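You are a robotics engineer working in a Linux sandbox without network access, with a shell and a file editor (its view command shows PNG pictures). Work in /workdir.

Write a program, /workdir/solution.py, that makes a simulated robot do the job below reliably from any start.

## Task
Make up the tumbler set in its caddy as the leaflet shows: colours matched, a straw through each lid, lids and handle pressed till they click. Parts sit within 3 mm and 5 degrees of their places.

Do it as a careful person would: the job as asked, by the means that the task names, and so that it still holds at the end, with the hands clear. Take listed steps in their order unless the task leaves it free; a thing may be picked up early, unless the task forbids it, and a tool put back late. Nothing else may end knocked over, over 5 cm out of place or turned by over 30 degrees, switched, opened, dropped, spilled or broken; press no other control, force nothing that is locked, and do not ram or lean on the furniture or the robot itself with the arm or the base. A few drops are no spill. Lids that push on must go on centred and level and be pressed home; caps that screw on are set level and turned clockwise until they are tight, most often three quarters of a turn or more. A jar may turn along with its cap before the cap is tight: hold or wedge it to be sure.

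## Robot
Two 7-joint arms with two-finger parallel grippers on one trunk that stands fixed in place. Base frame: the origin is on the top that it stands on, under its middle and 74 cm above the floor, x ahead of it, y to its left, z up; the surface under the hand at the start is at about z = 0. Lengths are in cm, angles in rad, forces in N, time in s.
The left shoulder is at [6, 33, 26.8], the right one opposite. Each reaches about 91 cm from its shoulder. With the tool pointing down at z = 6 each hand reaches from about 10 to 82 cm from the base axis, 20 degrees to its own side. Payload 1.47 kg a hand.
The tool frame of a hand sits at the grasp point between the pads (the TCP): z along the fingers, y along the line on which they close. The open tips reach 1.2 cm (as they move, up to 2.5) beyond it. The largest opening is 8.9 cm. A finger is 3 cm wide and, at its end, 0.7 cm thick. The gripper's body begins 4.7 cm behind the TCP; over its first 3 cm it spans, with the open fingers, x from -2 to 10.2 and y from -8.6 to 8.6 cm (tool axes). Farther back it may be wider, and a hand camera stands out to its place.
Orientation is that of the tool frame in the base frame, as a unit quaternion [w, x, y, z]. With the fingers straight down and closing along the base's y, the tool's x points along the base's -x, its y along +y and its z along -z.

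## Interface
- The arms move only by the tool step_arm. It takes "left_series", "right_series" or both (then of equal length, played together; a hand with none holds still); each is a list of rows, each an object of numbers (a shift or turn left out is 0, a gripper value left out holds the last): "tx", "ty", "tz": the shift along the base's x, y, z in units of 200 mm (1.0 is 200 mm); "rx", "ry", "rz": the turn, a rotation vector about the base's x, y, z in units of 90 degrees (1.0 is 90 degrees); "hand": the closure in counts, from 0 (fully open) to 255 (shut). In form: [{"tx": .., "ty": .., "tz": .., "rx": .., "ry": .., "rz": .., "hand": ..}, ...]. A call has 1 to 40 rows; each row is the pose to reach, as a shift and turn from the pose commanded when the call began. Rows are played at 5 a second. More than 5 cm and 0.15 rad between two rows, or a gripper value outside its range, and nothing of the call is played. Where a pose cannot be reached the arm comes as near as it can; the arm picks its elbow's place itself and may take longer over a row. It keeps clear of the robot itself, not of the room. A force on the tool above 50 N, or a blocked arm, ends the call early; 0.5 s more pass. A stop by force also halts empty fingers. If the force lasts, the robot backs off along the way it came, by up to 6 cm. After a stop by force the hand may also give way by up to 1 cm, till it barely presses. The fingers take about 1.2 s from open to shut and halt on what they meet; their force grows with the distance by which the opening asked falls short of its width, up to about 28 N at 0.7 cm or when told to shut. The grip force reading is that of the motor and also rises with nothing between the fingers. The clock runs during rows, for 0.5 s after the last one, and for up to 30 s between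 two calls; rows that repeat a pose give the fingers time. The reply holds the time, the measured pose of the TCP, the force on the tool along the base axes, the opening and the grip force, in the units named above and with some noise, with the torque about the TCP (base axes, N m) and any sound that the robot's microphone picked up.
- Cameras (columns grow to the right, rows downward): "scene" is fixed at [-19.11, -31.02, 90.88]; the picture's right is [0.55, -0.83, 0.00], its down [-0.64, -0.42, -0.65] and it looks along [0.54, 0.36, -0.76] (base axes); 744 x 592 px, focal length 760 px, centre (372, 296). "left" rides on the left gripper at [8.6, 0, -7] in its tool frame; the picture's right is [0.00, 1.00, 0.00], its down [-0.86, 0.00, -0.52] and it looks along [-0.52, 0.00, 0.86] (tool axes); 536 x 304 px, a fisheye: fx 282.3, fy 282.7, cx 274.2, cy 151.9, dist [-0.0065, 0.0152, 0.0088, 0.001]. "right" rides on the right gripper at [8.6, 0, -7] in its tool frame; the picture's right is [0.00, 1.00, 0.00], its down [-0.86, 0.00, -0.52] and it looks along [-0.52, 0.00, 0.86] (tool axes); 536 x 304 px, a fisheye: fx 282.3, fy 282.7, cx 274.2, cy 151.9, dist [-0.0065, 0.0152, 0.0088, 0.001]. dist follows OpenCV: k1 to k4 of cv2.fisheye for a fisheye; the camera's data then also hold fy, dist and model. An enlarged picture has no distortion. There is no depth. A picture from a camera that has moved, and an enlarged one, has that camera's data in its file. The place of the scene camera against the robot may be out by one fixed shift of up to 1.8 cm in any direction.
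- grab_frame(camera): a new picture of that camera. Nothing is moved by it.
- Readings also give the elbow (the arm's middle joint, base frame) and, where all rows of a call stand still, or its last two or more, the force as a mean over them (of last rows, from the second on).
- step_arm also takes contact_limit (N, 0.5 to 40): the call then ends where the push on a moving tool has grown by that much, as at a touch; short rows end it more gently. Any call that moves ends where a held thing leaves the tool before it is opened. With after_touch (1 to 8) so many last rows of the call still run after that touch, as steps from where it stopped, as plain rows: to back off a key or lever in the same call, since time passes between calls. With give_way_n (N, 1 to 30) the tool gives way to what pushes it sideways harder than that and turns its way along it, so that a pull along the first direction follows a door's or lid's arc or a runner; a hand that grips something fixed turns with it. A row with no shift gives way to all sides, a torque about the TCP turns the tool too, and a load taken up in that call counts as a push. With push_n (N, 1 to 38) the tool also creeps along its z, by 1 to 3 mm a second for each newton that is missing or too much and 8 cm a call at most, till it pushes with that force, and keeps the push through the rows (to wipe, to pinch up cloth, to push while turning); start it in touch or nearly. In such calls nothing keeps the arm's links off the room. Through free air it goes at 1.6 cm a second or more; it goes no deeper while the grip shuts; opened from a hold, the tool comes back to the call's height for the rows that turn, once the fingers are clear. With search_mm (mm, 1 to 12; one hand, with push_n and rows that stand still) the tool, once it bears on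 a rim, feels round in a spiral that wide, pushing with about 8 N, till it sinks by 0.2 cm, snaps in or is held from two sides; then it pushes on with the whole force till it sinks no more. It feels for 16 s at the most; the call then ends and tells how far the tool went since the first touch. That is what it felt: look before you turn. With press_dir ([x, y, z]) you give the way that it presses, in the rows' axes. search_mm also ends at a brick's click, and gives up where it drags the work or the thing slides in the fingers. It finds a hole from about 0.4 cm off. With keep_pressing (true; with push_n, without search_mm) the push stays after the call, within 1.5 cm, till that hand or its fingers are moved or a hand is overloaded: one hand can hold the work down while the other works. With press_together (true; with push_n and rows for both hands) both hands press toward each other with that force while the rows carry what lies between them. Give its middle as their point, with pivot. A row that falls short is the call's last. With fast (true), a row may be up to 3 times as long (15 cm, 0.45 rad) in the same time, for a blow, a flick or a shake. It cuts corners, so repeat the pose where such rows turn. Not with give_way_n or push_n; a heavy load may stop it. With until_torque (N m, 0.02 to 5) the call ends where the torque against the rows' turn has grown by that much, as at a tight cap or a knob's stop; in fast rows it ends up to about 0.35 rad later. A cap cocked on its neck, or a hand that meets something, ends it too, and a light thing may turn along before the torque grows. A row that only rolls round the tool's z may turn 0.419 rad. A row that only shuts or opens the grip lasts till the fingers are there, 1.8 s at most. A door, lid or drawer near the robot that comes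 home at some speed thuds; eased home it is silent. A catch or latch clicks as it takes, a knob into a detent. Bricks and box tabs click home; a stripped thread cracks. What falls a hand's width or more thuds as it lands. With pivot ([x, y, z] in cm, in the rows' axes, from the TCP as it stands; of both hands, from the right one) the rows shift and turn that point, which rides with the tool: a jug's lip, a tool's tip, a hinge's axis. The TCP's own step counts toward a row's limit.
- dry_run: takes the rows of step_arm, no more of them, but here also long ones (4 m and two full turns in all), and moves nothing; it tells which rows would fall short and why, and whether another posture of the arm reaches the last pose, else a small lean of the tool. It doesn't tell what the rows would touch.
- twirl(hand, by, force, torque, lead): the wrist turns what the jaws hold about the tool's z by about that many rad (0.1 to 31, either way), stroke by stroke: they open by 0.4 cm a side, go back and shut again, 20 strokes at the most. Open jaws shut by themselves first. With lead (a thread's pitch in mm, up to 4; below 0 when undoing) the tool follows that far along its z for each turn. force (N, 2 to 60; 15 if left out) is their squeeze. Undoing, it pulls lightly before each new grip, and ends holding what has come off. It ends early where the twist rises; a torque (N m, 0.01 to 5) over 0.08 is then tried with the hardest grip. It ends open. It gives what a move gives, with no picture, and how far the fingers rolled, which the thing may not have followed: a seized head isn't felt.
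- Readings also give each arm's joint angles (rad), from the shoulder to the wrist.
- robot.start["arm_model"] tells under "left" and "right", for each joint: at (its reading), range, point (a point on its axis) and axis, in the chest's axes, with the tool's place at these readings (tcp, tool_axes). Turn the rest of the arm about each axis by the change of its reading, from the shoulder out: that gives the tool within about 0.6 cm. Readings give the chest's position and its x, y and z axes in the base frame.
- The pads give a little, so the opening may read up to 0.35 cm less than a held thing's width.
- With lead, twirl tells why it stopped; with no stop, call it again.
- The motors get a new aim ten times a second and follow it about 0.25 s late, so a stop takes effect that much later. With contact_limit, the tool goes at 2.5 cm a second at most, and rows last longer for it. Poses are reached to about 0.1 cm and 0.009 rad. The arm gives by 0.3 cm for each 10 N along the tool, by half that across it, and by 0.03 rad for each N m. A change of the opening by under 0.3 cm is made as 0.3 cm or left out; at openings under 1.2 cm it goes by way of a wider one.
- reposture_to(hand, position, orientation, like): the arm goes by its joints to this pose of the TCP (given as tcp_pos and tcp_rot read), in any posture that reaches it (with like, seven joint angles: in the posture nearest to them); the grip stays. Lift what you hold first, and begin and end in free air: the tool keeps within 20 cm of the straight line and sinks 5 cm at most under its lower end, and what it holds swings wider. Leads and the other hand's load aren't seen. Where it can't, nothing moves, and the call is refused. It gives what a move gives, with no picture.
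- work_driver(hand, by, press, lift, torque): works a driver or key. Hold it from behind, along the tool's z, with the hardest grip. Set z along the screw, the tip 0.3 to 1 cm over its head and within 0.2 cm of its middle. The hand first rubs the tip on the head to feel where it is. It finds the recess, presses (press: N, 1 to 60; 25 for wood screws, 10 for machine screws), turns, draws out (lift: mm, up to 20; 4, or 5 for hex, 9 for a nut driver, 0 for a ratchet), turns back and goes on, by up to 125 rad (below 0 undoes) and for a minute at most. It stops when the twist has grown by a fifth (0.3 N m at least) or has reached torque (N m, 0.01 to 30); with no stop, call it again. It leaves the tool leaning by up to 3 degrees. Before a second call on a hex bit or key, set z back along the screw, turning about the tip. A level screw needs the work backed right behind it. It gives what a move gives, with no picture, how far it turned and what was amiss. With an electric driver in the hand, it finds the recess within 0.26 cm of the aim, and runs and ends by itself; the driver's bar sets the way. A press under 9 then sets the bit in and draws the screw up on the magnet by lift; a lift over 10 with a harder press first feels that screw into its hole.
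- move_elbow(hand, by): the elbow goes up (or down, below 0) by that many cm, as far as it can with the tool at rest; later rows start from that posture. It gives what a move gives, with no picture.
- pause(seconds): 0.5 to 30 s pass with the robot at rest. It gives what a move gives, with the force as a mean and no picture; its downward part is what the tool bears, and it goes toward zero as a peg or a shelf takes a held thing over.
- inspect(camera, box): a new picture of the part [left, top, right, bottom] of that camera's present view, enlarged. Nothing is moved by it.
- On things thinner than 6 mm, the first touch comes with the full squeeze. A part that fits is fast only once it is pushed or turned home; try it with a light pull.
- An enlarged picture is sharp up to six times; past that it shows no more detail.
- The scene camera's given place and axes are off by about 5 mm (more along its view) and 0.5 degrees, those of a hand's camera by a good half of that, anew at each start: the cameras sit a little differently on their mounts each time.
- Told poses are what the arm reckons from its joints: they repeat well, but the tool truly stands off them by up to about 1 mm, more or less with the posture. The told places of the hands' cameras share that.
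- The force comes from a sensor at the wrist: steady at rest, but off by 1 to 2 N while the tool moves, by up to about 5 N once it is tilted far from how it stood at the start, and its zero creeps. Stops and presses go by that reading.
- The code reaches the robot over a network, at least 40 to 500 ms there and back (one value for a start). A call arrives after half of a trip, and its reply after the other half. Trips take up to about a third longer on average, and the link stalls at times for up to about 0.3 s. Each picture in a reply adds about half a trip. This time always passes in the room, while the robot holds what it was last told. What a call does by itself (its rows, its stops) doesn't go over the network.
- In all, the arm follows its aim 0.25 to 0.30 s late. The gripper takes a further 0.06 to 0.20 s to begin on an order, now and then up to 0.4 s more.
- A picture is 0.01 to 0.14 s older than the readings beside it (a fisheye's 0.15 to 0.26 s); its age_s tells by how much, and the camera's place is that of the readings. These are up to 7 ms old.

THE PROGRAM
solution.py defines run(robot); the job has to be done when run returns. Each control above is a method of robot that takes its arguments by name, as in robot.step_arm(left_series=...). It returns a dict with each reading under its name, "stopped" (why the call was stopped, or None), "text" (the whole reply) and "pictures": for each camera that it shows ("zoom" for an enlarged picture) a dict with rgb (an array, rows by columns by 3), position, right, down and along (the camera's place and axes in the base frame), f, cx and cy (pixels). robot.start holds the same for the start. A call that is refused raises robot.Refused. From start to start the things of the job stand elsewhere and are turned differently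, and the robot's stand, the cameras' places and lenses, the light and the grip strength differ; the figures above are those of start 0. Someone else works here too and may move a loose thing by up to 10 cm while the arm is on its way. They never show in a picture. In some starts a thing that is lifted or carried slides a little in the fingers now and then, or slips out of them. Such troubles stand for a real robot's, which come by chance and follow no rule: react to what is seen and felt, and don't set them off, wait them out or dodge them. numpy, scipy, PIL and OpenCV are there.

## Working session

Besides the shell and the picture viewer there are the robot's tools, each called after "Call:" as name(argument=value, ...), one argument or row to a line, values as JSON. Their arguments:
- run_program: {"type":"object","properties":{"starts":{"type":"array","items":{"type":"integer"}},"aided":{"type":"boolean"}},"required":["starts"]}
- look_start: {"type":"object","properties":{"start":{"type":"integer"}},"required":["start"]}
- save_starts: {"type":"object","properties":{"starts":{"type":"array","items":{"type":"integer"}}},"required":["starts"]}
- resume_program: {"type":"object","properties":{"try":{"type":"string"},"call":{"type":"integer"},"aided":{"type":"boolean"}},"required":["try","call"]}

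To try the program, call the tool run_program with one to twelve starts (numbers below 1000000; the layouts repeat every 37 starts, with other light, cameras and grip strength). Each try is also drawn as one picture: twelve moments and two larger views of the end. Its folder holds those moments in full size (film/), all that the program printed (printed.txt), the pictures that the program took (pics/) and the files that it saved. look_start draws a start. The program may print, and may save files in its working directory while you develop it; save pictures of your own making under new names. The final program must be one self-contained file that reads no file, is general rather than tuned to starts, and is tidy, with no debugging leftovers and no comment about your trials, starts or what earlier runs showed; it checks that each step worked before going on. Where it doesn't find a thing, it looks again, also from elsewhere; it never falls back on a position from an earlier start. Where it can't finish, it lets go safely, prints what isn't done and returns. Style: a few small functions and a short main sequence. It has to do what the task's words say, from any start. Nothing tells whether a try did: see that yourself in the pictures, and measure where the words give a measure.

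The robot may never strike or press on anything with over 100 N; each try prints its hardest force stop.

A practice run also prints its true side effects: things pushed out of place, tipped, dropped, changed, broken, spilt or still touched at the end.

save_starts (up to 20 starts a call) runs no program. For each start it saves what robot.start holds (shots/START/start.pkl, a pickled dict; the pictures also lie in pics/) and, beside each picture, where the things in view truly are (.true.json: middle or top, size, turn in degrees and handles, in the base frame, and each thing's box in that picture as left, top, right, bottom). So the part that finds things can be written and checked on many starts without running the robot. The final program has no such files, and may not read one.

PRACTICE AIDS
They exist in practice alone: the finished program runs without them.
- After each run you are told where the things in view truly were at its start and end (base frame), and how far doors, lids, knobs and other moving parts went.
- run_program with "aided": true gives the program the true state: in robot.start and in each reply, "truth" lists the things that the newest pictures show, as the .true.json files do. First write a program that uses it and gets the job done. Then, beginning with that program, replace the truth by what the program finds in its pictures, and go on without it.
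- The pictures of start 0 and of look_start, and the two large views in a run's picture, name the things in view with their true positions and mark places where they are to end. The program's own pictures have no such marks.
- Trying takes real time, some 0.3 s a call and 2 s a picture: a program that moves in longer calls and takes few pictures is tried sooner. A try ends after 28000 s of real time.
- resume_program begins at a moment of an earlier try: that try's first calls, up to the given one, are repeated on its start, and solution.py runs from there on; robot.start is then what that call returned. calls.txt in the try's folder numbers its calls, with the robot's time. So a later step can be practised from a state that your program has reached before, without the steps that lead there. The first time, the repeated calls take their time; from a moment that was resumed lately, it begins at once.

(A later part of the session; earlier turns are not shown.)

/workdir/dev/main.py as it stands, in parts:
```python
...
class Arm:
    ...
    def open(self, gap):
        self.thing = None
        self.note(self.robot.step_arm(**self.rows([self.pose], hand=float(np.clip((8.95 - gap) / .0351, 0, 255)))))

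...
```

Call:
run_program(
  starts=[35,10,2,20,9,12,13,14,15,18,19,21],
  aided=true,
)

```text
start 35: the program ran to its end; ended at 879 s after 612 calls; force stops 0; side effects: none; picture: runs/020_start35/film.png
truly, at the start (base frame, cm): tumbler caddy middle [26.3, -0.9, 2.0], turned 113.0 degrees; straw tumbler middle [39.9, 24.7, 6.3], turned -81.0 degrees; steel straw middle [36.7, -20.4, 9.4], turned -117.0 degrees; straw tumbler middle [16.6, 22.3, 6.3], turned 170.0 degrees; steel straw middle [34.4, -24.9, 9.4], turned -117.0 degrees; straw tumbler middle [34.7, 34.6, 6.3], turned -21.0 degrees; steel straw middle [32.1, -29.3, 9.4], turned -117.0 degrees; straw lid middle [20.0, -27.4, 1.1], turned 167.0 degrees; straw lid middle [28.7, 20.9, 1.1], turned -159.0 degrees; straw lid middle [16.5, 38.5, 1.1], turned -18.0 degrees; caddy handle middle [36.4, -12.9, 1.1], turned 63.0 degrees; tumbler leaflet middle [61.0, -1.9, 13.3], turned -88.0 degrees; straw block middle [33.3, -27.1, 2.3], turned -117.0 degrees; tumbler box middle [60.9, 32.3, 9.5], turned -90.0 degrees
truly, at the end (base frame, cm): tumbler caddy middle [26.3, -0.8, 2.0], turned 113.0 degrees; straw tumbler middle [30.9, -4.3, 6.9], turned -118.0 degrees; steel straw middle [36.7, -20.4, 9.4], turned -117.0 degrees; straw tumbler middle [21.0, -3.0, 6.9], turned 149.0 degrees; steel straw middle [34.4, -24.9, 9.4], turned -117.0 degrees; straw tumbler middle [27.1, 5.0, 6.9], turned -87.0 degrees; steel straw middle [32.1, -29.3, 9.4], turned -117.0 degrees; straw lid middle [30.9, -4.3, 13.2], turned 142.0 degrees; straw lid middle [21.0, -3.0, 13.2], turned 164.0 degrees; straw lid middle [16.5, 38.5, 1.1], turned -18.0 degrees; caddy handle middle [36.4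, -12.9, 1.1], turned 63.0 degrees
Trouble: the left hand did not get through: out of reach
Trouble: the blue lid is out of reach
Trouble: the blue lid is out of reach
Trouble: the blue lid is out of reach
Trouble: the blue lid is out of reach
Trouble: the blue lid is out of reach
Trouble: the blue lid is out of reach
Not done: blue lid, pink straw, green straw, blue straw, handle
real 807 s

start 10: the program ran to its end; ended at 826 s after 431 calls; force stops 0; side effects: none; picture: runs/020_start10/film.png
truly, at the start (base frame, cm): tumbler caddy middle [33.5, 0.6, 2.0], turned -87.0 degrees; straw tumbler middle [36.9, 22.9, 6.3], turned 88.0 degrees; steel straw middle [35.7, -19.7, 9.4], turned -68.0 degrees; straw tumbler middle [47.3, 39.2, 6.3], turned -148.0 degrees; steel straw middle [37.5, -24.4, 9.4], turned -68.0 degrees; straw tumbler middle [46.5, 18.8, 6.3], turned 93.0 degrees; steel straw middle [39.3, -29.0, 9.4], turned -68.0 degrees; straw lid middle [23.1, -27.4, 1.1], turned 31.0 degrees; straw lid middle [11.6, 11.9, 1.1], turned -116.0 degrees; straw lid middle [3.1, 21.3, 1.1], turned 154.0 degrees; caddy handle middle [10.3, -11.7, 0.8], turned 89.0 degrees; tumbler leaflet middle [64.7, 2.3, 13.3], turned -90.0 degrees; straw block middle [38.4, -26.7, 2.3], turned -68.0 degrees; tumbler box middle [60.9, 32.3, 9.5], turned -90.0 degrees
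truly, at the end (base frame, cm): tumbler caddy middle [33.7, 0.3, 2.0], turned -87.0 degrees; straw tumbler middle [30.5, 5.1, 6.9], turned 65.0 degrees; steel straw middle [31.2, -5.0, 10.0], turned -51.0 degrees; straw tumbler middle [39.4, 0.6, 6.9], turned 170.0 degrees; steel straw middle [30.4, 5.0, 10.0], turned 24.0 degrees; straw tumbler middle [31.1, -4.9, 6.9], turned -21.0 degrees; steel straw middle [39.3, 0.5, 10.0], turned 17.0 degrees; straw lid middle [30.5, 5.1, 13.2], turned 110.0 degrees; straw lid middle [39.4, 0.6, 13.2], turned -97.0 degrees; straw lid middle [31.1, -4.9, 13.2], turned 167.0 degrees; caddy handle middle [33.7, 0.3, 12.2], turned 93.0 degrees
 112   215 heard: thud
 112   215 STOP stopped in row 6 (left hand): the held thing left the tool; the commanded
Trouble: the blue tumbler slipped out of the fingers
The set is made up.
real 689 s

start 2: the program ran to its end; ended at 693 s after 375 calls; force stops 0; side effects: none; picture: runs/020_start2/film.png
truly, at the start (base frame, cm): tumbler caddy middle [18.0, 3.0, 2.0], turned 87.0 degrees; straw tumbler middle [25.4, 27.9, 6.3], turned 45.0 degrees; steel straw middle [34.5, -18.1, 9.4], turned -95.0 degrees; straw tumbler middle [35.2, 31.8, 6.3], turned 115.0 degrees; steel straw middle [34.0, -23.1, 9.4], turned -95.0 degrees; straw tumbler middle [10.5, 23.1, 6.3], turned 72.0 degrees; steel straw middle [33.6, -28.1, 9.4], turned -95.0 degrees; straw lid middle [24.0, -32.6, 1.1], turned 83.0 degrees; straw lid middle [21.2, 39.1, 1.1], turned -70.0 degrees; straw lid middle [45.7, 5.9, 1.1], turned 103.0 degrees; caddy handle middle [37.5, -36.4, 0.8], turned -27.0 degrees; straw block middle [33.8, -25.6, 2.3], turned -95.0 degrees; tumbler leaflet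 middle [61.7, -11.4, 13.3], turned -89.0 degrees; tumbler box middle [60.9, 32.3, 9.5], turned -90.0 degrees
truly, at the end (base frame, cm): tumbler caddy middle [18.1, 3.0, 2.0], turned 87.0 degrees; straw tumbler middle [20.8, -2.2, 6.9], turned -3.0 degrees; steel straw middle [12.4, 3.3, 10.0], turned -69.0 degrees; straw tumbler middle [12.3, 3.3, 6.9], turned 113.0 degrees; steel straw middle [21.3, 7.8, 10.0], turned -35.0 degrees; straw tumbler middle [21.3, 7.9, 6.9], turned 85.0 degrees; steel straw middle [20.8, -2.2, 10.0], turned -101.0 degrees; straw lid middle [20.8, -2.2, 13.2], turned 126.0 degrees; straw lid middle [12.3, 3.3, 13.2], turned -149.0 degrees; straw lid middle [21.3, 7.9, 13.2], turned 115.0 degrees; caddy handle middle [18.1, 3.0, 12.2], turned 87.0 degrees
The set is made up.
real 610 s

start 20: the program ran to its end; ended at 1226 s after 523 calls; force stops 0; side effects: none; picture: runs/020_start20/film.png
truly, at the start (base frame, cm): tumbler caddy middle [34.9, 7.2, 2.0], turned -93.0 degrees; straw tumbler middle [17.7, 22.9, 6.3], turned -42.0 degrees; steel straw middle [29.9, -12.8, 9.4], turned -84.0 degrees; straw tumbler middle [47.8, 22.3, 6.3], turned -174.0 degrees; steel straw middle [30.4, -17.7, 9.4], turned -84.0 degrees; straw tumbler middle [36.4, 38.2, 6.3], turned 101.0 degrees; steel straw middle [31.0, -22.7, 9.4], turned -84.0 degrees; straw lid middle [19.4, -13.6, 1.1], turned -112.0 degrees; straw lid middle [27.6, 51.6, 1.1], turned 161.0 degrees; straw lid middle [27.3, 41.7, 1.1], turned 55.0 degrees; caddy handle middle [42.1, -7.6, 1.0], turned -168.0 degrees; straw block middle [30.7, -20.2, 2.3], turned -84.0 degrees; tumbler leaflet middle [63.2, 3.8, 13.3], turned -93.0 degrees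; tumbler box middle [60.9, 42.3, 9.5], turned -90.0 degrees
truly, at the end (base frame, cm): tumbler caddy middle [34.8, 7.1, 2.0], turned -93.0 degrees; straw tumbler middle [32.1, 12.3, 6.9], turned -60.0 degrees; steel straw middle [31.7, 2.2, 10.0], turned -78.0 degrees; straw tumbler middle [40.5, 6.9, 6.9], turned -44.0 degrees; steel straw middle [32.1, 12.2, 10.0], turned -123.0 degrees; straw tumbler middle [31.7, 2.2, 6.9], turned 53.0 degrees; steel straw middle [40.5, 6.8, 10.0], turned -83.0 degrees; straw lid middle [32.1, 12.3, 13.2], turned -128.0 degrees; straw lid middle [40.5, 6.9, 13.2], turned 55.0 degrees; straw lid middle [31.7, 2.2, 13.2], turned -6.0 degrees; caddy handle middle [34.8, 7.1, 12.2], turned 87.0 degrees
  67   161 heard: thud
  67   161 STOP stopped in row 6 (left hand): the held thing left the tool; the commanded
Trouble: the pink tumbler slipped out of the fingers
Trouble: the pink tumbler is not where it should be
Trouble: the left hand did not get through: stopped in row 6 (left hand): the force on the
The set is made up.
real 994 s

start 9: the program ran to its end; ended at 950 s after 409 calls; force stops 0; side effects: none; picture: runs/020_start9/film.png
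truly, at the start (base frame, cm): tumbler caddy middle [33.7, 4.3, 2.0], turned -91.0 degrees; straw tumbler middle [38.8, 41.0, 6.3], turned 142.0 degrees; steel straw middle [21.8, -22.3, 9.4], turned -72.0 degrees; straw tumbler middle [45.8, 28.3, 6.3], turned 49.0 degrees; steel straw middle [23.4, -27.1, 9.4], turned -72.0 degrees; straw tumbler middle [8.9, 7.6, 6.3], turned -65.0 degrees; steel straw middle [24.9, -31.8, 9.4], turned -72.0 degrees; straw lid middle [10.7, -4.8, 1.1], turned -159.0 degrees; straw lid middle [30.3, 27.8, 1.1], turned -69.0 degrees; straw lid middle [26.1, 43.2, 1.1], turned 49.0 degrees; caddy handle middle [37.1, -26.1, 0.8], turned 177.0 degrees; tumbler leaflet middle [57.6, -5.6, 13.3], turned -86.0 degrees; straw block middle [24.2, -29.4, 2.3], turned -72.0 degrees; tumbler box middle [60.9, 32.3, 9.5], turned -90.0 degrees
truly, at the end (base frame, cm): tumbler caddy middle [34.1, 4.4, 2.0], turned -90.0 degrees; straw tumbler middle [31.3, 9.4, 6.9], turned 82.0 degrees; steel straw middle [40.0, 4.4, 10.0], turned -133.0 degrees; straw tumbler middle [39.9, 4.3, 6.9], turned 154.0 degrees; steel straw middle [31.2, -0.7, 10.0], turned -44.0 degrees; straw tumbler middle [31.2, -0.6, 6.9], turned -51.0 degrees; steel straw middle [31.3, 9.4, 10.0], turned 32.0 degrees; straw lid middle [31.3, 9.4, 13.2], turned -144.0 degrees; straw lid middle [39.9, 4.3, 13.2], turned -68.0 degrees; straw lid middle [31.2, -0.6, 13.2], turned 5.0 degrees; caddy handle middle [34.1, 4.4, 12.2], turned 90.0 degrees
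Trouble: the blue lid is not where it should be
The set is made up.
real 739 s

start 12: the program ran to its end; ended at 685 s after 359 calls; force stops 0; side effects: none; picture: runs/020_start12/film.png
truly, at the start (base frame, cm): tumbler caddy middle [30.3, 3.1, 2.0], turned 175.0 degrees; straw tumbler middle [42.6, 38.6, 6.3], turned -174.0 degrees; steel straw middle [33.5, -18.0, 9.4], turned -90.0 degrees; straw tumbler middle [19.9, 38.3, 6.3], turned 120.0 degrees; steel straw middle [33.5, -23.0, 9.4], turned -90.0 degrees; straw tumbler middle [14.3, 14.6, 6.3], turned 118.0 degrees; steel straw middle [33.5, -28.0, 9.4], turned -90.0 degrees; straw lid middle [19.2, -24.3, 1.1], turned -129.0 degrees; straw lid middle [2.9, 13.8, 1.1], turned -150.0 degrees; straw lid middle [26.2, 20.7, 1.1], turned 145.0 degrees; caddy handle middle [42.1, -22.8, 0.8], turned -166.0 degrees; tumbler leaflet middle [62.3, 0.7, 13.3], turned -93.0 degrees; straw block middle [33.5, -25.5, 2.3], turned -90.0 degrees; tumbler box middle [60.9, 32.3, 9.5], turned -90.0 degrees
truly, at the end (base frame, cm): tumbler caddy middle [30.3, 3.3, 2.0], turned 174.0 degrees; straw tumbler middle [35.6, 5.6, 6.9], turned 62.0 degrees; steel straw middle [29.8, -2.6, 10.0], turned -115.0 degrees; straw tumbler middle [29.7, -2.5, 6.9], turned 86.0 degrees; steel straw middle [25.7, 6.6, 10.0], turned -53.0 degrees; straw tumbler middle [25.6, 6.6, 6.9], turned 130.0 degrees; steel straw middle [35.7, 5.6, 10.0], turned -123.0 degrees; straw lid middle [35.6, 5.6, 13.2], turned -59.0 degrees; straw lid middle [29.7, -2.5, 13.2], turned -66.0 degrees; straw lid middle [25.6, 6.6, 13.2], turned 124.0 degrees; caddy handle middle [30.3, 3.3, 12.2], turned 175.0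 degrees
The set is made up.
real 570 s

start 13: the program ran to its end; ended at 1154 s after 533 calls; force stops 0; side effects: none; picture: runs/020_start13/film.png
truly, at the start (base frame, cm): tumbler caddy middle [32.9, 11.3, 2.0], turned -3.0 degrees; straw tumbler middle [44.3, 26.8, 6.3], turned 114.0 degrees; steel straw middle [32.9, -12.5, 9.4], turned -87.0 degrees; straw tumbler middle [44.3, 35.5, 6.3], turned 96.0 degrees; steel straw middle [33.2, -17.5, 9.4], turned -87.0 degrees; straw tumbler middle [33.2, 45.5, 6.3], turned -25.0 degrees; steel straw middle [33.5, -22.4, 9.4], turned -87.0 degrees; straw lid middle [43.9, -10.7, 1.1], turned -66.0 degrees; straw lid middle [25.6, 30.0, 1.1], turned -100.0 degrees; straw lid middle [13.2, 17.8, 1.1], turned 68.0 degrees; caddy handle middle [14.2, -7.1, 0.8], turned -13.0 degrees; straw block middle [33.4, -20.0, 2.3], turned -87.0 degrees; tumbler leaflet middle [63.4, 2.4, 13.3], turned -89.0 degrees; tumbler box middle [60.9, 42.3, 9.5], turned -90.0 degrees; tumbler box middle [70.0, 42.3, 9.5], turned -93.0 degrees
truly, at the end (base frame, cm): tumbler caddy middle [32.9, 11.3, 2.0], turned -3.0 degrees; straw tumbler middle [27.7, 8.7, 6.9], turned 124.0 degrees; steel straw middle [27.8, 8.6, 10.0], turned -123.0 degrees; straw tumbler middle [33.3, 17.1, 6.9], turned 27.0 degrees; steel straw middle [37.8, 8.1, 10.0], turned -63.0 degrees; straw tumbler middle [37.8, 8.1, 6.9], turned -84.0 degrees; steel straw middle [33.4, 17.0, 10.0], turned -74.0 degrees; straw lid middle [27.7, 8.7, 13.2], turned -86.0 degrees; straw lid middle [33.3, 17.1, 13.2], turned -114.0 degrees; straw lid middle [37.8, 8.1, 13.2], turned 79.0 degrees; caddy handle middle [32.9, 11.3, 12.2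], turned 177.0 degrees
  71   147 heard: thud
  71   147 STOP stopped in row 4 (left hand): the held thing left the tool; the commanded
Trouble: the pink tumbler slipped out of the fingers
Trouble: the left hand did not get through: stopped in row 4 (left hand): the force on the
Trouble: the left hand did not get through: stopped in row 2 (left hand): the force on the
Trouble: the left hand did not get through: stopped in row 3 (left hand): the force on the
The set is made up.
real 901 s

start 14: the program ran to its end; ended at 760 s after 362 calls; force stops 0; side effects: none; picture: runs/020_start14/film.png
truly, at the start (base frame, cm): tumbler caddy middle [20.0, 5.0, 2.0], turned 88.0 degrees; straw tumbler middle [35.4, 14.5, 6.3], turned 34.0 degrees; steel straw middle [25.2, -11.5, 9.4], turned -87.0 degrees; straw tumbler middle [32.7, 35.6, 6.3], turned -157.0 degrees; steel straw middle [25.4, -16.5, 9.4], turned -87.0 degrees; straw tumbler middle [39.8, 53.4, 6.3], turned 65.0 degrees; steel straw middle [25.7, -21.5, 9.4], turned -87.0 degrees; straw lid middle [43.0, -9.1, 1.1], turned 70.0 degrees; straw lid middle [22.2, 36.9, 1.1], turned 156.0 degrees; straw lid middle [21.5, 25.9, 1.1], turned -97.0 degrees; caddy handle middle [42.9, -29.2, 0.8], turned 114.0 degrees; straw block middle [25.6, -19.0, 2.3], turned -87.0 degrees; tumbler leaflet middle [60.7, 8.9, 13.3], turned -87.0 degrees
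truly, at the end (base frame, cm): tumbler caddy middle [20.0, 4.9, 2.0], turned 88.0 degrees; straw tumbler middle [22.8, -0.2, 6.9], turned 17.0 degrees; steel straw middle [23.2, 9.8, 10.0], turned -60.0 degrees; straw tumbler middle [14.3, 5.1, 6.9], turned 143.0 degrees; steel straw middle [14.3, 5.0, 10.0], turned -72.0 degrees; straw tumbler middle [23.1, 9.9, 6.9], turned 4.0 degrees; steel straw middle [22.9, -0.3, 10.0], turned -57.0 degrees; straw lid middle [22.8, -0.2, 13.2], turned 40.0 degrees; straw lid middle [14.3, 5.1, 13.2], turned 51.0 degrees; straw lid middle [23.1, 9.9, 13.2], turned -128.0 degrees; caddy handle middle [20.0, 4.9, 12.2], turned 88.0 degrees
The set is made up.
real 629 s

start 15: the program ran to its end; ended at 725 s after 356 calls; force stops 0; side effects: none; picture: runs/020_start15/film.png
truly, at the start (base frame, cm): tumbler caddy middle [36.7, 16.3, 2.0], turned -82.0 degrees; straw tumbler middle [23.1, 37.4, 6.3], turned 63.0 degrees; steel straw middle [43.5, -9.4, 9.4], turned -115.0 degrees; straw tumbler middle [9.9, 15.0, 6.3], turned -145.0 degrees; steel straw middle [41.4, -13.9, 9.4], turned -115.0 degrees; straw tumbler middle [27.1, 50.8, 6.3], turned -118.0 degrees; steel straw middle [39.2, -18.4, 9.4], turned -115.0 degrees; straw lid middle [17.5, 6.7, 1.1], turned 4.0 degrees; straw lid middle [18.7, 27.1, 1.1], turned 1.0 degrees; straw lid middle [32.3, 33.9, 1.1], turned -81.0 degrees; caddy handle middle [34.2, 2.7, 0.8], turned -58.0 degrees; straw block middle [40.3, -16.2, 2.3], turned -115.0 degrees; tumbler leaflet middle [61.8, 4.5, 13.3], turned -88.0 degrees; tumbler box middle [60.9, 42.3, 9.5], turned -90.0 degrees; tumbler box middle [60.9, 51.2, 9.5], turned -91.0 degrees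; tumbler box middle [70.0, 42.3, 9.5], turned -93.0 degrees
truly, at the end (base frame, cm): tumbler caddy middle [36.7, 16.4, 2.0], turned -82.0 degrees; straw tumbler middle [33.2, 20.9, 6.9], turned -4.0 degrees; steel straw middle [34.5, 11.0, 10.0], turned -99.0 degrees; straw tumbler middle [42.5, 17.2, 6.9], turned -138.0 degrees; steel straw middle [42.5, 17.1, 10.0], turned -124.0 degrees; straw tumbler middle [34.6, 11.0, 6.9], turned 175.0 degrees; steel straw middle [33.3, 20.8, 10.0], turned -92.0 degrees; straw lid middle [33.2, 20.9, 13.2], turned -33.0 degrees; straw lid middle [42.5, 17.2, 13.2], turned -6.0 degrees; straw lid middle [34.6, 11.0, 13.2], turned -103.0 degrees; caddy handle middle [36.7, 16.4, 12.2], turned 98.0 degrees
The set is made up.
real 583 s

start 18: the program ran to its end; ended at 829 s after 367 calls; force stops 0; side effects: none; picture: runs/020_start18/film.png
truly, at the start (base frame, cm): tumbler caddy middle [33.7, -1.3, 2.0], turned -84.0 degrees; straw tumbler middle [11.6, 2.3, 6.3], turned 117.0 degrees; steel straw middle [40.1, -21.1, 9.4], turned -69.0 degrees; straw tumbler middle [34.7, 27.0, 6.3], turned 133.0 degrees; steel straw middle [41.8, -25.8, 9.4], turned -69.0 degrees; straw tumbler middle [24.6, 14.6, 6.3], turned 56.0 degrees; steel straw middle [43.6, -30.4, 9.4], turned -69.0 degrees; straw lid middle [21.3, -24.3, 1.1], turned -125.0 degrees; straw lid middle [11.0, 19.1, 1.1], turned 157.0 degrees; straw lid middle [41.3, 17.7, 1.1], turned -93.0 degrees; caddy handle middle [31.2, -29.8, 0.8], turned -3.0 degrees; tumbler leaflet middle [63.0, 1.1, 13.3], turned -91.0 degrees; straw block middle [42.7, -28.1, 2.3], turned -69.0 degrees; tumbler box middle [60.9, 32.3, 9.5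], turned -90.0 degrees; tumbler box middle [70.0, 32.3, 9.5], turned -93.0 degrees; tumbler box middle [60.9, 41.2, 9.5], turned -91.0 degrees
truly, at the end (base frame, cm): tumbler caddy middle [33.9, -1.5, 2.0], turned -84.0 degrees; straw tumbler middle [30.5, 3.2, 6.9], turned 109.0 degrees; steel straw middle [39.7, -1.0, 10.0], turned -9.0 degrees; straw tumbler middle [39.7, -0.9, 6.9], turned 109.0 degrees; steel straw middle [30.6, 3.1, 10.0], turned 5.0 degrees; straw tumbler middle [31.6, -6.8, 6.9], turned 17.0 degrees; steel straw middle [31.7, -6.8, 10.0], turned -25.0 degrees; straw lid middle [30.5, 3.2, 13.2], turned -89.0 degrees; straw lid middle [39.7, -0.9, 13.2], turned 133.0 degrees; straw lid middle [31.6, -6.8, 13.2], turned -71.0 degrees; caddy handle middle [33.9, -1.5, 12.2], turned 96.0 degrees
The set is made up.
real 649 s

start 19: the program ran to its end; ended at 675 s after 360 calls; force stops 0; side effects: none; picture: runs/020_start19/film.png
truly, at the start (base frame, cm): tumbler caddy middle [32.7, 1.0, 2.0], turned -84.0 degrees; straw tumbler middle [33.0, 33.2, 6.3], turned 5.0 degrees; steel straw middle [33.5, -18.0, 9.4], turned -90.0 degrees; straw tumbler middle [12.4, 12.3, 6.3], turned -51.0 degrees; steel straw middle [33.5, -23.0, 9.4], turned -90.0 degrees; straw tumbler middle [47.5, 29.1, 6.3], turned 99.0 degrees; steel straw middle [33.5, -28.0, 9.4], turned -90.0 degrees; straw lid middle [23.8, -35.5, 1.1], turned -125.0 degrees; straw lid middle [18.9, 31.8, 1.1], turned -153.0 degrees; straw lid middle [32.4, 17.5, 1.1], turned -165.0 degrees; caddy handle middle [43.8, -22.0, 0.8], turned -176.0 degrees; straw block middle [33.5, -25.5, 2.3], turned -90.0 degrees; tumbler leaflet middle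 [60.3, -8.0, 13.3], turned -84.0 degrees; tumbler box middle [60.9, 32.3, 9.5], turned -90.0 degrees
truly, at the end (base frame, cm): tumbler caddy middle [32.5, 1.2, 2.0], turned -84.0 degrees; straw tumbler middle [29.1, 6.0, 6.9], turned -49.0 degrees; steel straw middle [38.3, 1.9, 10.0], turned -99.0 degrees; straw tumbler middle [38.3, 1.8, 6.9], turned -14.0 degrees; steel straw middle [30.2, -4.0, 10.0], turned -55.0 degrees; straw tumbler middle [30.1, -4.0, 6.9], turned 60.0 degrees; steel straw middle [29.2, 6.0, 10.0], turned -85.0 degrees; straw lid middle [29.1, 6.0, 13.2], turned -31.0 degrees; straw lid middle [38.3, 1.8, 13.2], turned 110.0 degrees; straw lid middle [30.1, -4.0, 13.2], turned -150.0 degrees; caddy handle middle [32.5, 1.2, 12.2], turned 96.0 degrees
The set is made up.
real 563 s

start 21: the program ran to its end; ended at 1031 s after 527 calls; force stops 0; side effects: none; picture: runs/020_start21/film.png
truly, at the start (base frame, cm): tumbler caddy middle [35.4, 19.8, 2.0], turned 98.0 degrees; straw tumbler middle [29.4, 44.8, 6.3], turned 31.0 degrees; steel straw middle [40.5, -11.5, 9.4], turned -77.0 degrees; straw tumbler middle [18.9, 39.8, 6.3], turned 56.0 degrees; steel straw middle [41.6, -16.3, 9.4], turned -77.0 degrees; straw tumbler middle [49.4, 55.0, 6.3], turned -134.0 degrees; steel straw middle [42.7, -21.2, 9.4], turned -77.0 degrees; straw lid middle [26.2, -7.2, 1.1], turned 20.0 degrees; straw lid middle [42.2, 39.3, 1.1], turned 29.0 degrees; straw lid middle [12.8, 8.1, 1.1], turned -177.0 degrees; caddy handle middle [32.9, 3.0, 0.8], turned -97.0 degrees; straw block middle [42.2, -18.8, 2.3], turned -77.0 degrees; tumbler leaflet middle [63.3, 7.8, 13.3], turned -91.0 degrees; tumbler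 box middle [60.9, 42.3, 9.5], turned -90.0 degrees; tumbler box middle [60.9, 51.2, 9.5], turned -91.0 degrees; tumbler box middle [70.0, 42.3, 9.5], turned -93.0 degrees
truly, at the end (base frame, cm): tumbler caddy middle [35.7, 19.9, 2.0], turned 98.0 degrees; straw tumbler middle [39.3, 15.3, 6.9], turned -20.0 degrees; steel straw middle [42.8, 9.3, 1.2], turned -17.0 degrees; straw tumbler middle [30.0, 19.0, 6.9], turned 18.0 degrees; steel straw middle [30.0, 19.0, 10.0], turned -85.0 degrees; straw tumbler middle [37.9, 25.3, 6.9], turned 100.0 degrees; steel straw middle [39.2, 15.3, 10.0], turned -26.0 degrees; straw lid middle [39.3, 15.3, 13.2], turned 43.0 degrees; straw lid middle [30.0, 19.0, 13.2], turned -23.0 degrees; straw lid middle [37.9, 25.3, 13.2], turned -125.0 degrees; caddy handle middle [32.9, 3.0, 0.8], turned -97.0 degrees
 296   528 heard: thud
 296   528 STOP stopped in row 6 (right hand): the held thing left the tool; the commanded
Trouble: the blue straw slipped out of the fingers
Trouble: the blue straw is not where it should be
Trouble: the blue straw is not where it should be
Trouble: the blue straw is not where it should be
Trouble: the blue straw is not where it should be
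Trouble: the blue straw is not where it should be
Trouble: the blue straw is not where it should be
Not done: blue straw, handle
real 819 s
```

```bash
cd /workdir && cat > tmp/lg.py <<'EOF'
import sys
run,frm,n=sys.argv[1],sys.argv[2],int(sys.argv[3]); back=int(sys.argv[4]) if len(sys.argv)>4 else 0
L=open(f'/workdir/runs/{run}/log.txt').read().split('\n')
i=[k for k,l in enumerate(L) if frm in l][0]-back
print('=====',run); print('\n'.join(l[:230] if 'dry' in l or 'scores' in l else l[:150] for l in L[i:i+n]))
EOF
python tmp/lg.py 020_start35 Trouble 16 6; python tmp/lg.py 020_start21 Trouble 26 6
```

```text
===== 020_start35
 194   384     touch left True [30.93 -4.18 16.22] roll 4 tilt [-0.1  -0.05 -0.  ] gap 2.56 F [-0.3 -0.6  0.9]
 198   388 heard: snap
 198   388     click at [30.99 -4.24 16.07] F [-1.8  0.5 17.1]
 199   390 pick blue lid
 199   390     costs [1.67 1.73 1.78 1.95 2.05]
 200   390 dry (r45 az-56 z18 roll4 t0,0) (r12 az28 z30 roll2 t-0,30) (r12 az28 z3 roll2 t-0,30) left hand would fall short: row 7 (row 7: the arm would meet the robot's body; short by 2.3 cm and 0.0 rad; an
Trouble: the left hand did not get through: out of reach
 206   401 survey
 233   457   fit#33 locate_caddy q0.22 d[ 0.07 -0.25  0.  ] t[0.  0.  1.5] -> [26.35 -0.79  0.  ]
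 233   457   fit#34 detect q0.18 d[-2.16  0.08 -0.22] t[ 0.4 -3.6 -0. ] -> [ 33.34 -35.16   2.96]
 233   457   fit#35 detect q0.48 d[-0.34  0.58 -0.04] t[0.9 2.4 0.2] -> [26.22 -7.46  1.14]
 233   457     bl:(16.5,38.5) ps:(37.0,-20.5) gs:(34.5,-25.0) bs:(32.0,-29.5) hh:(26.2,-7.5 ax[ 0.88 -0.47 -0.04])
 233   457     scores dark120:1.18 dark600:0.56 dark600:0.52 dark600:0.48 blue1:0.78 spot1:0.84 spot1:0.80 spot1:0.79
 233   457 pick blue lid
 233   457     costs [1.78 2.05 2.4  2.85 2.88]
 235   472 dry (r30 az74 z40 roll1 t-0,-0) (r12 az28 z30 roll17 t-0,30) (r12 az28 z3 roll17 t-0,30) left hand would fall short: row 3, 4, 5 (row 3: the arm would meet the robot's body; short by 3.7 cm and 0.122
===== 020_start21
 291   521   fit#49 pick q0.74 d[-0.   -0.01  0.  ] t[0. 0. 0.] -> [ 40.19 -11.51   0.6 ]
 292   523     seize right None [ 40.2  -11.47  17.08] roll -2 tilt [  0.02 -14.99  -0.  ] gap 0.76 F [-0.5  0.1 -0.3]
 294   526 place right
 296   528 heard: thud
 296   528 STOP stopped in row 6 (right hand): the held thing left the tool; the commanded pose is now the measured one
 296   528     slip at [40.25  6.14 37.32]
Trouble: the blue straw slipped out of the fingers
 298   530 survey
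 327   592   fit#50 locate_caddy q0.19 d[0.22 0.13 0.  ] t[ 0.   0.  -1.3] -> [35.8  19.84  0.  ]
 327   592   fit#51 detect q0.42 d[0.35 0.52 0.14] t[1.5 0.1 0.7] -> [44.31  1.49  0.45]
 327   592     bs:(45.0,-25.5) hh:(44.3,1.5 ax[-0.99  0.13 -0.  ])
 327   592     scores dark120:1.21 dark600:0.98 dark600:0.47 spot1:0.69
 327   592 pick blue straw
 327   592     costs [0.   0.01 0.02 0.04 0.07]
 332   613   fit#52 pick q0.19 d[ 0.27 -0.25  0.  ] t[0. 0. 0.] -> [ 45.27 -25.75   0.6 ]
Trouble: the blue straw is not where it should be
 334   616 survey
 363   675   fit#53 locate_caddy q0.18 d[0.23 0.12 0.  ] t[ 0.   0.  -1.3] -> [35.79 19.85  0.  ]
 363   675   fit#54 detect q0.54 d[ 0.43 -0.43  0.27] t[-1.4 -0.   0.4] -> [44.3   1.47  0.37]
 363   675     bs:(45.0,-25.5) hh:(44.3,1.5 ax[-0.99  0.13  0.  ])
 363   675     scores dark120:1.19 dark600:0.99 dark600:0.47 spot1:0.69
 363   675 pick blue straw
 363   675     costs [0.04 0.07 0.1  0.15 0.19]
 368   693   fit#55 pick q0.21 d[ 0.07 -0.23  0.  ] t[0. 0. 0.] -> [ 45.07 -25.73   0.6 ]
Trouble: the blue straw is not where it should be
 370   695 survey
```

```bash
cd /workdir && python tmp/lg.py 020_start13 Trouble 62 3 | grep -v "locate_caddy\|scores"; python tmp/lg.py 020_start20 Trouble 42 3 | grep -v "locate_caddy\|scores"
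```

```text
===== 020_start13
  71   147 heard: thud
  71   147 STOP stopped in row 4 (left hand): the held thing left the tool; the commanded pose is now the measured one
  71   147     slip at [39.62 26.65 31.86]
Trouble: the pink tumbler slipped out of the fingers
  73   150 survey
  99   205   fit#9 detect q0.39 d[ 0.09 -0.19  0.11] t[1.  0.8 0.5] -> [16.79  3.94  0.71]
  99   205   fit#10 detect q0.40 d[-0.44  0.28 -1.78] t[-1.   5.3  0. ] -> [60.3  35.5   2.89]
  99   205   fit#11 detect q0.29 d[0.27 1.09 0.75] t[13.2 -1.6  0.5] -> [48.25 33.3   2.18]
  99   205   fit#12 detect q0.04 d[-0.13  0.15 -0.06] t[-0.5 -1.   0. ] -> [57.47 29.84  2.58]
  99   205     pt:(60.3,35.5 ax[-0.98 -0.17 -0.09]) gt:(44.0,27.0) bt:(33.0,45.5) pl:(25.5,30.0) gl:(44.0,-11.0) bl:(13.5,18.0) ps:(33.5,-17.5) gs:(33
  99   205 pick pink tumbler
  99   205     costs [5.02 5.22 5.42 5.45 5.65]
Trouble: the left hand did not get through: stopped in row 4 (left hand): the force on the tool changed by as much as was asked; the commanded pose no
 106   234 survey
 134   294   fit#14 detect q0.44 d[ 0.22 -0.24  0.07] t[0.9 0.5 0.5] -> [16.75  3.98  0.58]
 134   294   fit#15 detect q0.15 d[0.59 0.24 0.23] t[ 2.1  0.5 -0. ] -> [ 55.76 -13.68   0.25]
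 134   294   fit#16 detect q0.35 d[ 0.06  0.51 10.55] t[   0.  -179.6    1.5] -> [48.16 33.35  2.39]
 134   294   fit#17 detect q0.36 d[0.07 1.11 0.67] t[13.5 -0.7 -0. ] -> [48.15 33.29  2.38]
 134   294   fit#18 detect q0.04 d[-0.2   0.16 -0.02] t[-0.9  0.3  0. ] -> [57.43 29.85  2.65]
 134   294     pt:(48.2,33.3 ax[0.98 0.17 0.01]) gt:(44.0,27.0) bt:(33.0,45.5) pl:(25.5,30.0) gl:(44.0,-11.0) bl:(13.5,18.0) ps:(33.5,-22.5) gs:(33.5,
 134   294 pick pink tumbler
 134   294     costs [5.46 5.66 5.66 7.22 8.63]
 140   324   fit#19 pick q0.66 d[ 0.23 -0.23  0.24] t[ 0.   0.3 -0. ] -> [48.35 33.61  2.63]
Trouble: the left hand did not get through: stopped in row 2 (left hand): the force on the tool changed by as much as was asked; the commanded pose no
 143   329 survey
 171   391   fit#21 detect q0.44 d[ 0.22 -0.11  0.52] t[0.9 0.4 0.6] -> [16.78  4.01  0.58]
 171   391   fit#22 detect q0.39 d[-0.51 -0.25 -1.92] t[-3.6  5.2 -0.1] -> [60.38 35.45  2.96]
 171   391   fit#23 detect q0.37 d[-0.    1.07  0.71] t[13.2 -0.3 -0.1] -> [48.21 33.27  2.45]
 171   391   fit#24 detect q0.05 d[ 0.04 -0.09 -0.02] t[-1.2 -0.  -0. ] -> [57.57 30.07  2.41]
 171   391     pt:(60.4,35.5 ax[-0.98 -0.17 -0.09]) gt:(44.5,27.5) bt:(33.0,45.5) pl:(25.5,30.0) gl:(44.0,-11.0) bl:(13.5,18.0) ps:(33.5,-17.5) gs:(33
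 171   391 pick pink tumbler
 171   391     costs [6.11 6.31 8.23 8.43 8.47]
Trouble: the left hand did not get through: stopped in row 3 (left hand): the force on the tool changed by as much as was asked; the commanded pose no
 178   418 survey
 206   479   fit#26 detect q0.39 d[ 0.32 -0.23  0.04] t[0.8 0.3 0.2] -> [16.77  4.01  0.48]
 206   479   fit#27 detect q0.37 d[ 0.16  0.43 10.54] t[   0.  -179.     1.4] -> [48.16 33.42  2.29]
 206   479   fit#28 detect q0.35 d[0.16 1.18 0.72] t[13.6 -0.9 -0.2] -> [48.18 33.37  2.29]
 206   479   fit#29 detect q0.04 d[ 0.05 -0.32  0.46] t[-1.2 -1.8  0. ] -> [57.28 30.52  2.4 ]
 206   479     pt:(48.2,33.4 ax[0.99 0.17 0.02]) gt:(44.0,27.0) bt:(33.0,45.5) pl:(25.5,30.0) gl:(44.0,-11.0) bl:(13.5,18.0) ps:(33.5,-22.5) gs:(33.0,
 206   479 pick green tumbler
 206   479     costs [0.2  0.33 0.49 0.62 0.65]
 212   507   fit#30 pick q0.90 d[ 0.28 -0.09  0.  ] t[0. 0. 0.] -> [44.28 26.91  0.  ]
 214   513     touch left False [44.28 26.89 10.95] roll -51 tilt [-0.26 -0.01 -0.  ] gap 6.68 F [-0.8  0.1  0.5]
 215   513   fit#31 pick q0.91 d[0.01 0.05 0.  ] t[0. 0. 0.] -> [44.29 26.96  0.  ]
 216   516     seize left None [44.28 26.91 10.98] roll -51 tilt [-0.26 -0.01 -0.  ] gap 4.91 F [-0.9 -0.2  0.7]
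 218   519 place left
 221   522   fit#32 place q0.86 d[-0.   -0.03  0.  ] t[0. 0. 0.] -> [27.67  8.68  0.  ]
 222   522   fit#33 regard q0.88 d[ 0.08 -0.01 -0.12] t[-0.  -0.2  0. ] -> [25.86 10.89 30.93]
 222   522     held green tumbler truth-est [-0.06 -0.02 -0.1 ] tilt 0 est 0.8
 224   532      foot [ 0.02 -0.06  4.85]
 225   536     touch left True [27.64  8.7  11.59] roll 0 tilt [-0.26  0.01 -0.  ] gap 4.91 F [-0.5  0.3  0.7]
 225   536      foot [0.03 0.01 0.13]
 228   539   fit#34 confirm q0.77 d[ 0.02 -0.06  0.  ] t[0. 0. 0.] -> [27.62  8.72  0.6 ]
 228   539 pick pink tumbler
===== 020_start20
  67   161 heard: thud
  67   161 STOP stopped in row 6 (left hand): the held thing left the tool; the commanded pose is now the measured one
  67   161     slip at [47.82 22.3  31.89]
Trouble: the pink tumbler slipped out of the fingers
  69   164 survey
  96   228   fit#9 detect q0.32 d[ 0.12 -0.14  0.45] t[ 0.9  0.2 -0. ] -> [ 45.05 -18.53   0.68]
  96   228   fit#10 detect q0.13 d[-0.83  0.25 -0.23] t[-0.1 -0.3 -0.1] -> [42.25  7.73  1.63]
  96   228   fit#11 detect q0.13 d[-0.16  1.   -0.7 ] t[ 3.7 -1.9  0. ] -> [59.63 25.04  2.61]
  96   228   fit#12 detect q0.06 d[-0.1   0.5   0.71] t[-0.2 -0.9 -0. ] -> [53.93 19.65  2.55]
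  96   228   fit#13 detect q0.02 d[-0.08 -0.12 -0.07] t[ 0.4 -0.3 -0. ] -> [58.11 20.09  2.53]
  96   228     pt:(59.6,25.0 ax[-0.87 -0.49  0.03]) gt:(17.5,23.0) bt:(36.5,38.5) pl:(27.5,52.0) gl:(19.5,-13.5) bl:(27.0,42.0) ps:(31.0,-22.5) gs:(30
  96   228 pick pink tumbler
  96   228     costs [1.94 2.01 2.13 2.16 2.19]
  98   246 dry (r30 az75 z40 roll0 t-0,0) (r49 az-13 z30 roll-138 t-0,0) (r49 az-13 z4 roll-138 t-0,0) left hand would fall short: row 7, 8 (row 7: joint 7 at its end (1 is at the shoulder); short by 0.3 cm and 0.
  99   246 dry (r30 az75 z40 roll0 t-0,0) (r50 az-12 z30 roll-139 t-0,0) (r50 az-12 z4 roll-139 t-0,0) left hand would fall short: row 7, 8 (row 7: joint 7 at its end (1 is at the shoulder); short by 0.3 cm and 0.
 100   246 dry (r30 az75 z40 roll0 t-0,0) (r51 az-11 z30 roll-140 t-0,15) (r51 az-11 z4 roll-140 t-0,15) left hand would fall short: row 8, 9, 11 (row 8: joint 7 at its end (1 is at the shoulder); short by 0.2 cm an
 101   246 dry (r30 az75 z40 roll0 t-0,0) (r51 az-11 z30 roll-140 t-0,0) (r51 az-11 z4 roll-140 t-0,0) left hand would fall short: row 7, 8 (row 7: joint 7 at its end (1 is at the shoulder); short by 0.4 cm and 0.
 102   246 dry (r30 az75 z40 roll0 t-0,0) (r49 az-13 z30 roll-138 t20,0) (r49 az-13 z4 roll-138 t20,0) left hand would fall short: row 8, 9 (row 8: joint 7 at its end (1 is at the shoulder); short by 0.2 cm and 0.
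 103   246 dry (r30 az75 z40 roll0 t-0,0) (r52 az-10 z30 roll-141 t-0,15) (r52 az-10 z4 roll-141 t-0,15) left hand would fall short: row 8, 9 (row 8: joint 7 at its end (1 is at the shoulder); short by 0.3 cm and 0.
 104   246 dry (r30 az75 z40 roll0 t-0,0) (r52 az-10 z30 roll-141 t-0,-0) (r52 az-10 z4 roll-141 t-0,-0) left hand would fall short: row 7, 8 (row 7: joint 7 at its end (1 is at the shoulder); short by 0.3 cm and 0.
 105   246 dry (r30 az75 z40 roll0 t-0,0) (r50 az-12 z30 roll-139 t20,-0) (r50 az-12 z4 roll-139 t20,-0) left hand would fall short: row 8, 9 (row 8: joint 7 at its end (1 is at the shoulder); short by 0.2 cm and 0.
 106   246 dry (r30 az75 z40 roll0 t-0,0) (r53 az-9 z30 roll-141 t-0,15) (r53 az-9 z4 roll-141 t-0,15) left hand would fall short: row 8, 9 (row 8: joint 7 at its end (1 is at the shoulder); short by 0.3 cm and 0.
 107   246 dry (r30 az75 z40 roll0 t-0,0) (r53 az-9 z30 roll-141 t-0,0) (r53 az-9 z4 roll-141 t-0,0) left hand would fall short: row 7, 8 (row 7: joint 7 at its end (1 is at the shoulder); short by 0.4 cm and 0.
 108   246 dry (r30 az75 z40 roll0 t-0,0) (r51 az-11 z30 roll-140 t20,-0) (r51 az-11 z4 roll-140 t20,-0) left hand would fall short: row 8, 9 (row 8: joint 7 at its end (1 is at the shoulder); short by 0.2 cm and 0.
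 109   246 dry (r30 az75 z40 roll0 t-0,0) (r52 az-10 z30 roll-141 t20,0) (r52 az-10 z4 roll-141 t20,0) left hand would fall short: row 8, 9 (row 8: joint 7 at its end (1 is at the shoulder); short by 0.2 cm and 0.
 110   246 dry (r30 az75 z40 roll0 t-0,0) (r53 az-9 z30 roll-142 t20,0) (r53 az-9 z4 roll-142 t20,0) left hand would fall short: row 8, 9 (row 8: joint 7 at its end (1 is at the shoulder); short by 0.4 cm and 0.
 111   246 dry (r30 az75 z40 roll0 t-0,0) (r50 az-12 z30 roll-142 t20,15) (r50 az-12 z4 roll-142 t20,15) left hand would fall short: row 8, 9 (row 8: joint 7 at its end (1 is at the shoulder); short by 0.2 cm and 0.
 112   246 dry (r30 az75 z40 roll0 t-0,0) (r51 az-11 z30 roll-143 t20,15) (r51 az-11 z4 roll-143 t20,15) left hand would fall short: row 8, 9 (row 8: joint 7 at its end (1 is at the shoulder); short by 0.2 cm and 0.
 118   270   fit#14 pick q0.07 d[-0.03  0.06  0.18] t[ 0. -0. -0.] -> [59.51 24.9   2.65]
Trouble: the pink tumbler is not where it should be
 120   274 survey
 148   341   fit#16 detect q0.33 d[ 0.27 -0.17  0.46] t[ 0.9 -0.3 -0. ] -> [ 45.07 -18.51   0.53]
 148   341   fit#17 detect q0.13 d[-0.46 -0.21 -0.77] t[-1.2 -0.8 -0. ] -> [41.79  8.27  1.26]
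 148   341   fit#18 detect q0.25 d[ 0.17 -0.06  1.59] t[ 3.6  6.7 -0.1] -> [51.03 20.93  2.28]
 148   341   fit#19 detect q0.06 d[-0.32  0.07  1.1 ] t[ 0.5 -2.   0. ] -> [53.93 19.1   2.77]
 148   341   fit#20 detect q0.03 d[ 0.11  0.19 -0.03] t[-0.4  0.3 -0. ] -> [56.87 17.35  2.34]
 148   341     pt:(51.0,20.9 ax[ 0.96  0.25 -0.12]) gt:(17.5,23.0) bt:(36.5,38.5) pl:(27.5,52.0) gl:(19.5,-13.5) bl:(27.0,42.0) ps:(31.0,-22.5) gs:(30
 148   341 pick pink tumbler
```

```bash
cd /workdir && python - <<'EOF'
import cv2,glob,numpy as np
ims=[]
for r,k in (('020_start13',3),('020_start20',4),('020_start21',7),('020_start35',8)):
    f=sorted(glob.glob(f'runs/{r}/film/*')); print(r,[x.split('/')[-1] for x in f])
    ims.append(cv2.resize(cv2.imread(f[k]),(744,592)))
cv2.imwrite('tmp/a.png',np.vstack([np.hstack(ims[:2]),np.hstack(ims[2:])]))
EOF
grep dry runs/020_start35/log.txt | sed -n '1,12p' | cut -c1-260; grep -n -A3 "pick blue lid" runs/019_start35/log.txt | cut -c1-200; grep -B1 -A2 "pick blue lid" runs/020_start35/calls.txt | head; sed -n 198,208p runs/020_start35/calls.txt | cut -c1-300
```

```text
020_start13 ['00_0s.png', '01_45s.png', '02_76s.png', '03_134s.png', '04_197s.png', '05_263s.png', '06_367s.png', '07_459s.png', '08_654s.png', '09_901s.png', '10_1003s.png', '11_1154s.png']
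020_start20 ['00_0s.png', '01_43s.png', '02_87s.png', '03_120s.png', '04_181s.png', '05_276s.png', '06_405s.png', '07_564s.png', '08_781s.png', '09_917s.png', '10_1076s.png', '11_1226s.png']
020_start21 ['00_0s.png', '01_40s.png', '02_82s.png', '03_111s.png', '04_159s.png', '05_231s.png', '06_333s.png', '07_464s.png', '08_643s.png', '09_766s.png', '10_900s.png', '11_1031s.png']
020_start35 ['00_0s.png', '01_27s.png', '02_73s.png', '03_100s.png', '04_150s.png', '05_192s.png', '06_270s.png', '07_335s.png', '08_472s.png', '09_590s.png', '10_794s.png', '11_879s.png']
 200   390 dry (r45 az-56 z18 roll4 t0,0) (r12 az28 z30 roll2 t-0,30) (r12 az28 z3 roll2 t-0,30) left hand would fall short: row 7 (row 7: the arm would meet the robot's body; short by 2.3 cm and 0.0 rad; an
 235   472 dry (r30 az74 z40 roll1 t-0,-0) (r12 az28 z30 roll17 t-0,30) (r12 az28 z3 roll17 t-0,30) left hand would fall short: row 3, 4, 5 (row 3: the arm would meet the robot's body; short by 3.7 cm and 0.122
 236   472 dry (r30 az74 z40 roll1 t-0,-0) (r12 az28 z30 roll32 t-0,30) (r12 az28 z3 roll32 t-0,30) left hand would fall short: row 3, 4, 5 (row 3: the arm would meet the robot's body; short by 3.0 cm and 0.07 
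 237   472 dry (r30 az74 z40 roll1 t-0,-0) (r12 az28 z30 roll-43 t-0,30) (r12 az28 z3 roll-43 t-0,30) left hand would fall short: row 5, 7 (row 5: the arm would meet the robot's body; short by 1.3 cm and 0.087 ra
 238   472 dry (r30 az74 z40 roll1 t-0,-0) (r12 az28 z30 roll47 t-0,30) (r12 az28 z3 roll47 t-0,30) left hand would fall short: row 3, 4, 5 (row 3: the arm would meet the robot's body; short by 3.0 cm and 0.07 
 239   472 dry (r30 az74 z40 roll1 t-0,-0) (r12 az28 z30 roll2 t-0,15) (r12 az28 z3 roll2 t-0,15) left hand would fall short: row 3, 5 (row 3: the arm would meet the robot's body; short by 3.0 cm and 0.105 ra
 240   472 dry (r30 az74 z40 roll1 t-0,-0) (r12 az28 z30 roll17 t-0,15) (r12 az28 z3 roll17 t-0,15) left hand would fall short: row 3, 4, 5 (row 3: the arm would meet the robot's body; short by 3.7 cm and 0.087
 241   472 dry (r30 az74 z40 roll1 t-0,-0) (r12 az28 z30 roll-28 t-0,15) (r12 az28 z3 roll-28 t-0,15) left hand would fall short: row 4, 5, 6 (row 4: the arm would meet the robot's body; short by 0.9 cm and 0.052
 242   472 dry (r30 az74 z40 roll1 t-0,-0) (r12 az28 z30 roll32 t-0,15) (r12 az28 z3 roll32 t-0,15) left hand would fall short: row 3, 4, 5 (row 3: the arm would meet the robot's body; short by 4.5 cm and 0.07 
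 243   472 dry (r30 az74 z40 roll1 t-0,-0) (r12 az28 z30 roll2 t-0,30) (r12 az28 z3 roll2 t-0,30) left hand would fall short: row 3, 4, 5 (row 3: the arm would meet the robot's body; short by 3.3 cm and 0.14 
 244   472 dry (r30 az74 z40 roll1 t-0,-0) (r12 az28 z30 roll-13 t-0,30) (r12 az28 z3 roll-13 t-0,30) left hand would fall short: row 4 (row 4: the arm would meet the robot's body; short by 2.6 cm and 0.122 rad; 
 245   472 dry (r30 az74 z40 roll1 t-0,-0) (r12 az28 z30 roll-28 t-0,30) (r12 az28 z3 roll-28 t-0,30) left hand would fall short: row 4 (row 4: the arm would meet the robot's body; short by 0.9 cm and 0.052 rad; 
83: 195   383 pick blue lid
84- 201   400   fit#32 pick q0.97 d[-0.03  0.02  0.  ] t[0. 0. 0.] -> [16.47 38.52  0.  ]
85- 203   404   fit#33 pick q0.77 d[-0.1 -0.1  0. ] t[0. 0. 0.] -> [16.37 38.42  0.  ]
86- 204   407     seize left None [16.45 38.41  2.76] roll 2 tilt [-0.02 29.74 -0.  ] gap 5.88 F [-0.2 -0.4 -0.6]
198 388.0 s step_arm
199 389.5 s step_arm
200 389.8 s dry_run
201 390.0 s dry_run
202 391.7 s step_arm
203 393.1 s step_arm
204 398.8 s step_arm
205 400.1 s step_arm
206 401.1 s step_arm
207 405.8 s step_arm
208 408.7 s step_arm
```

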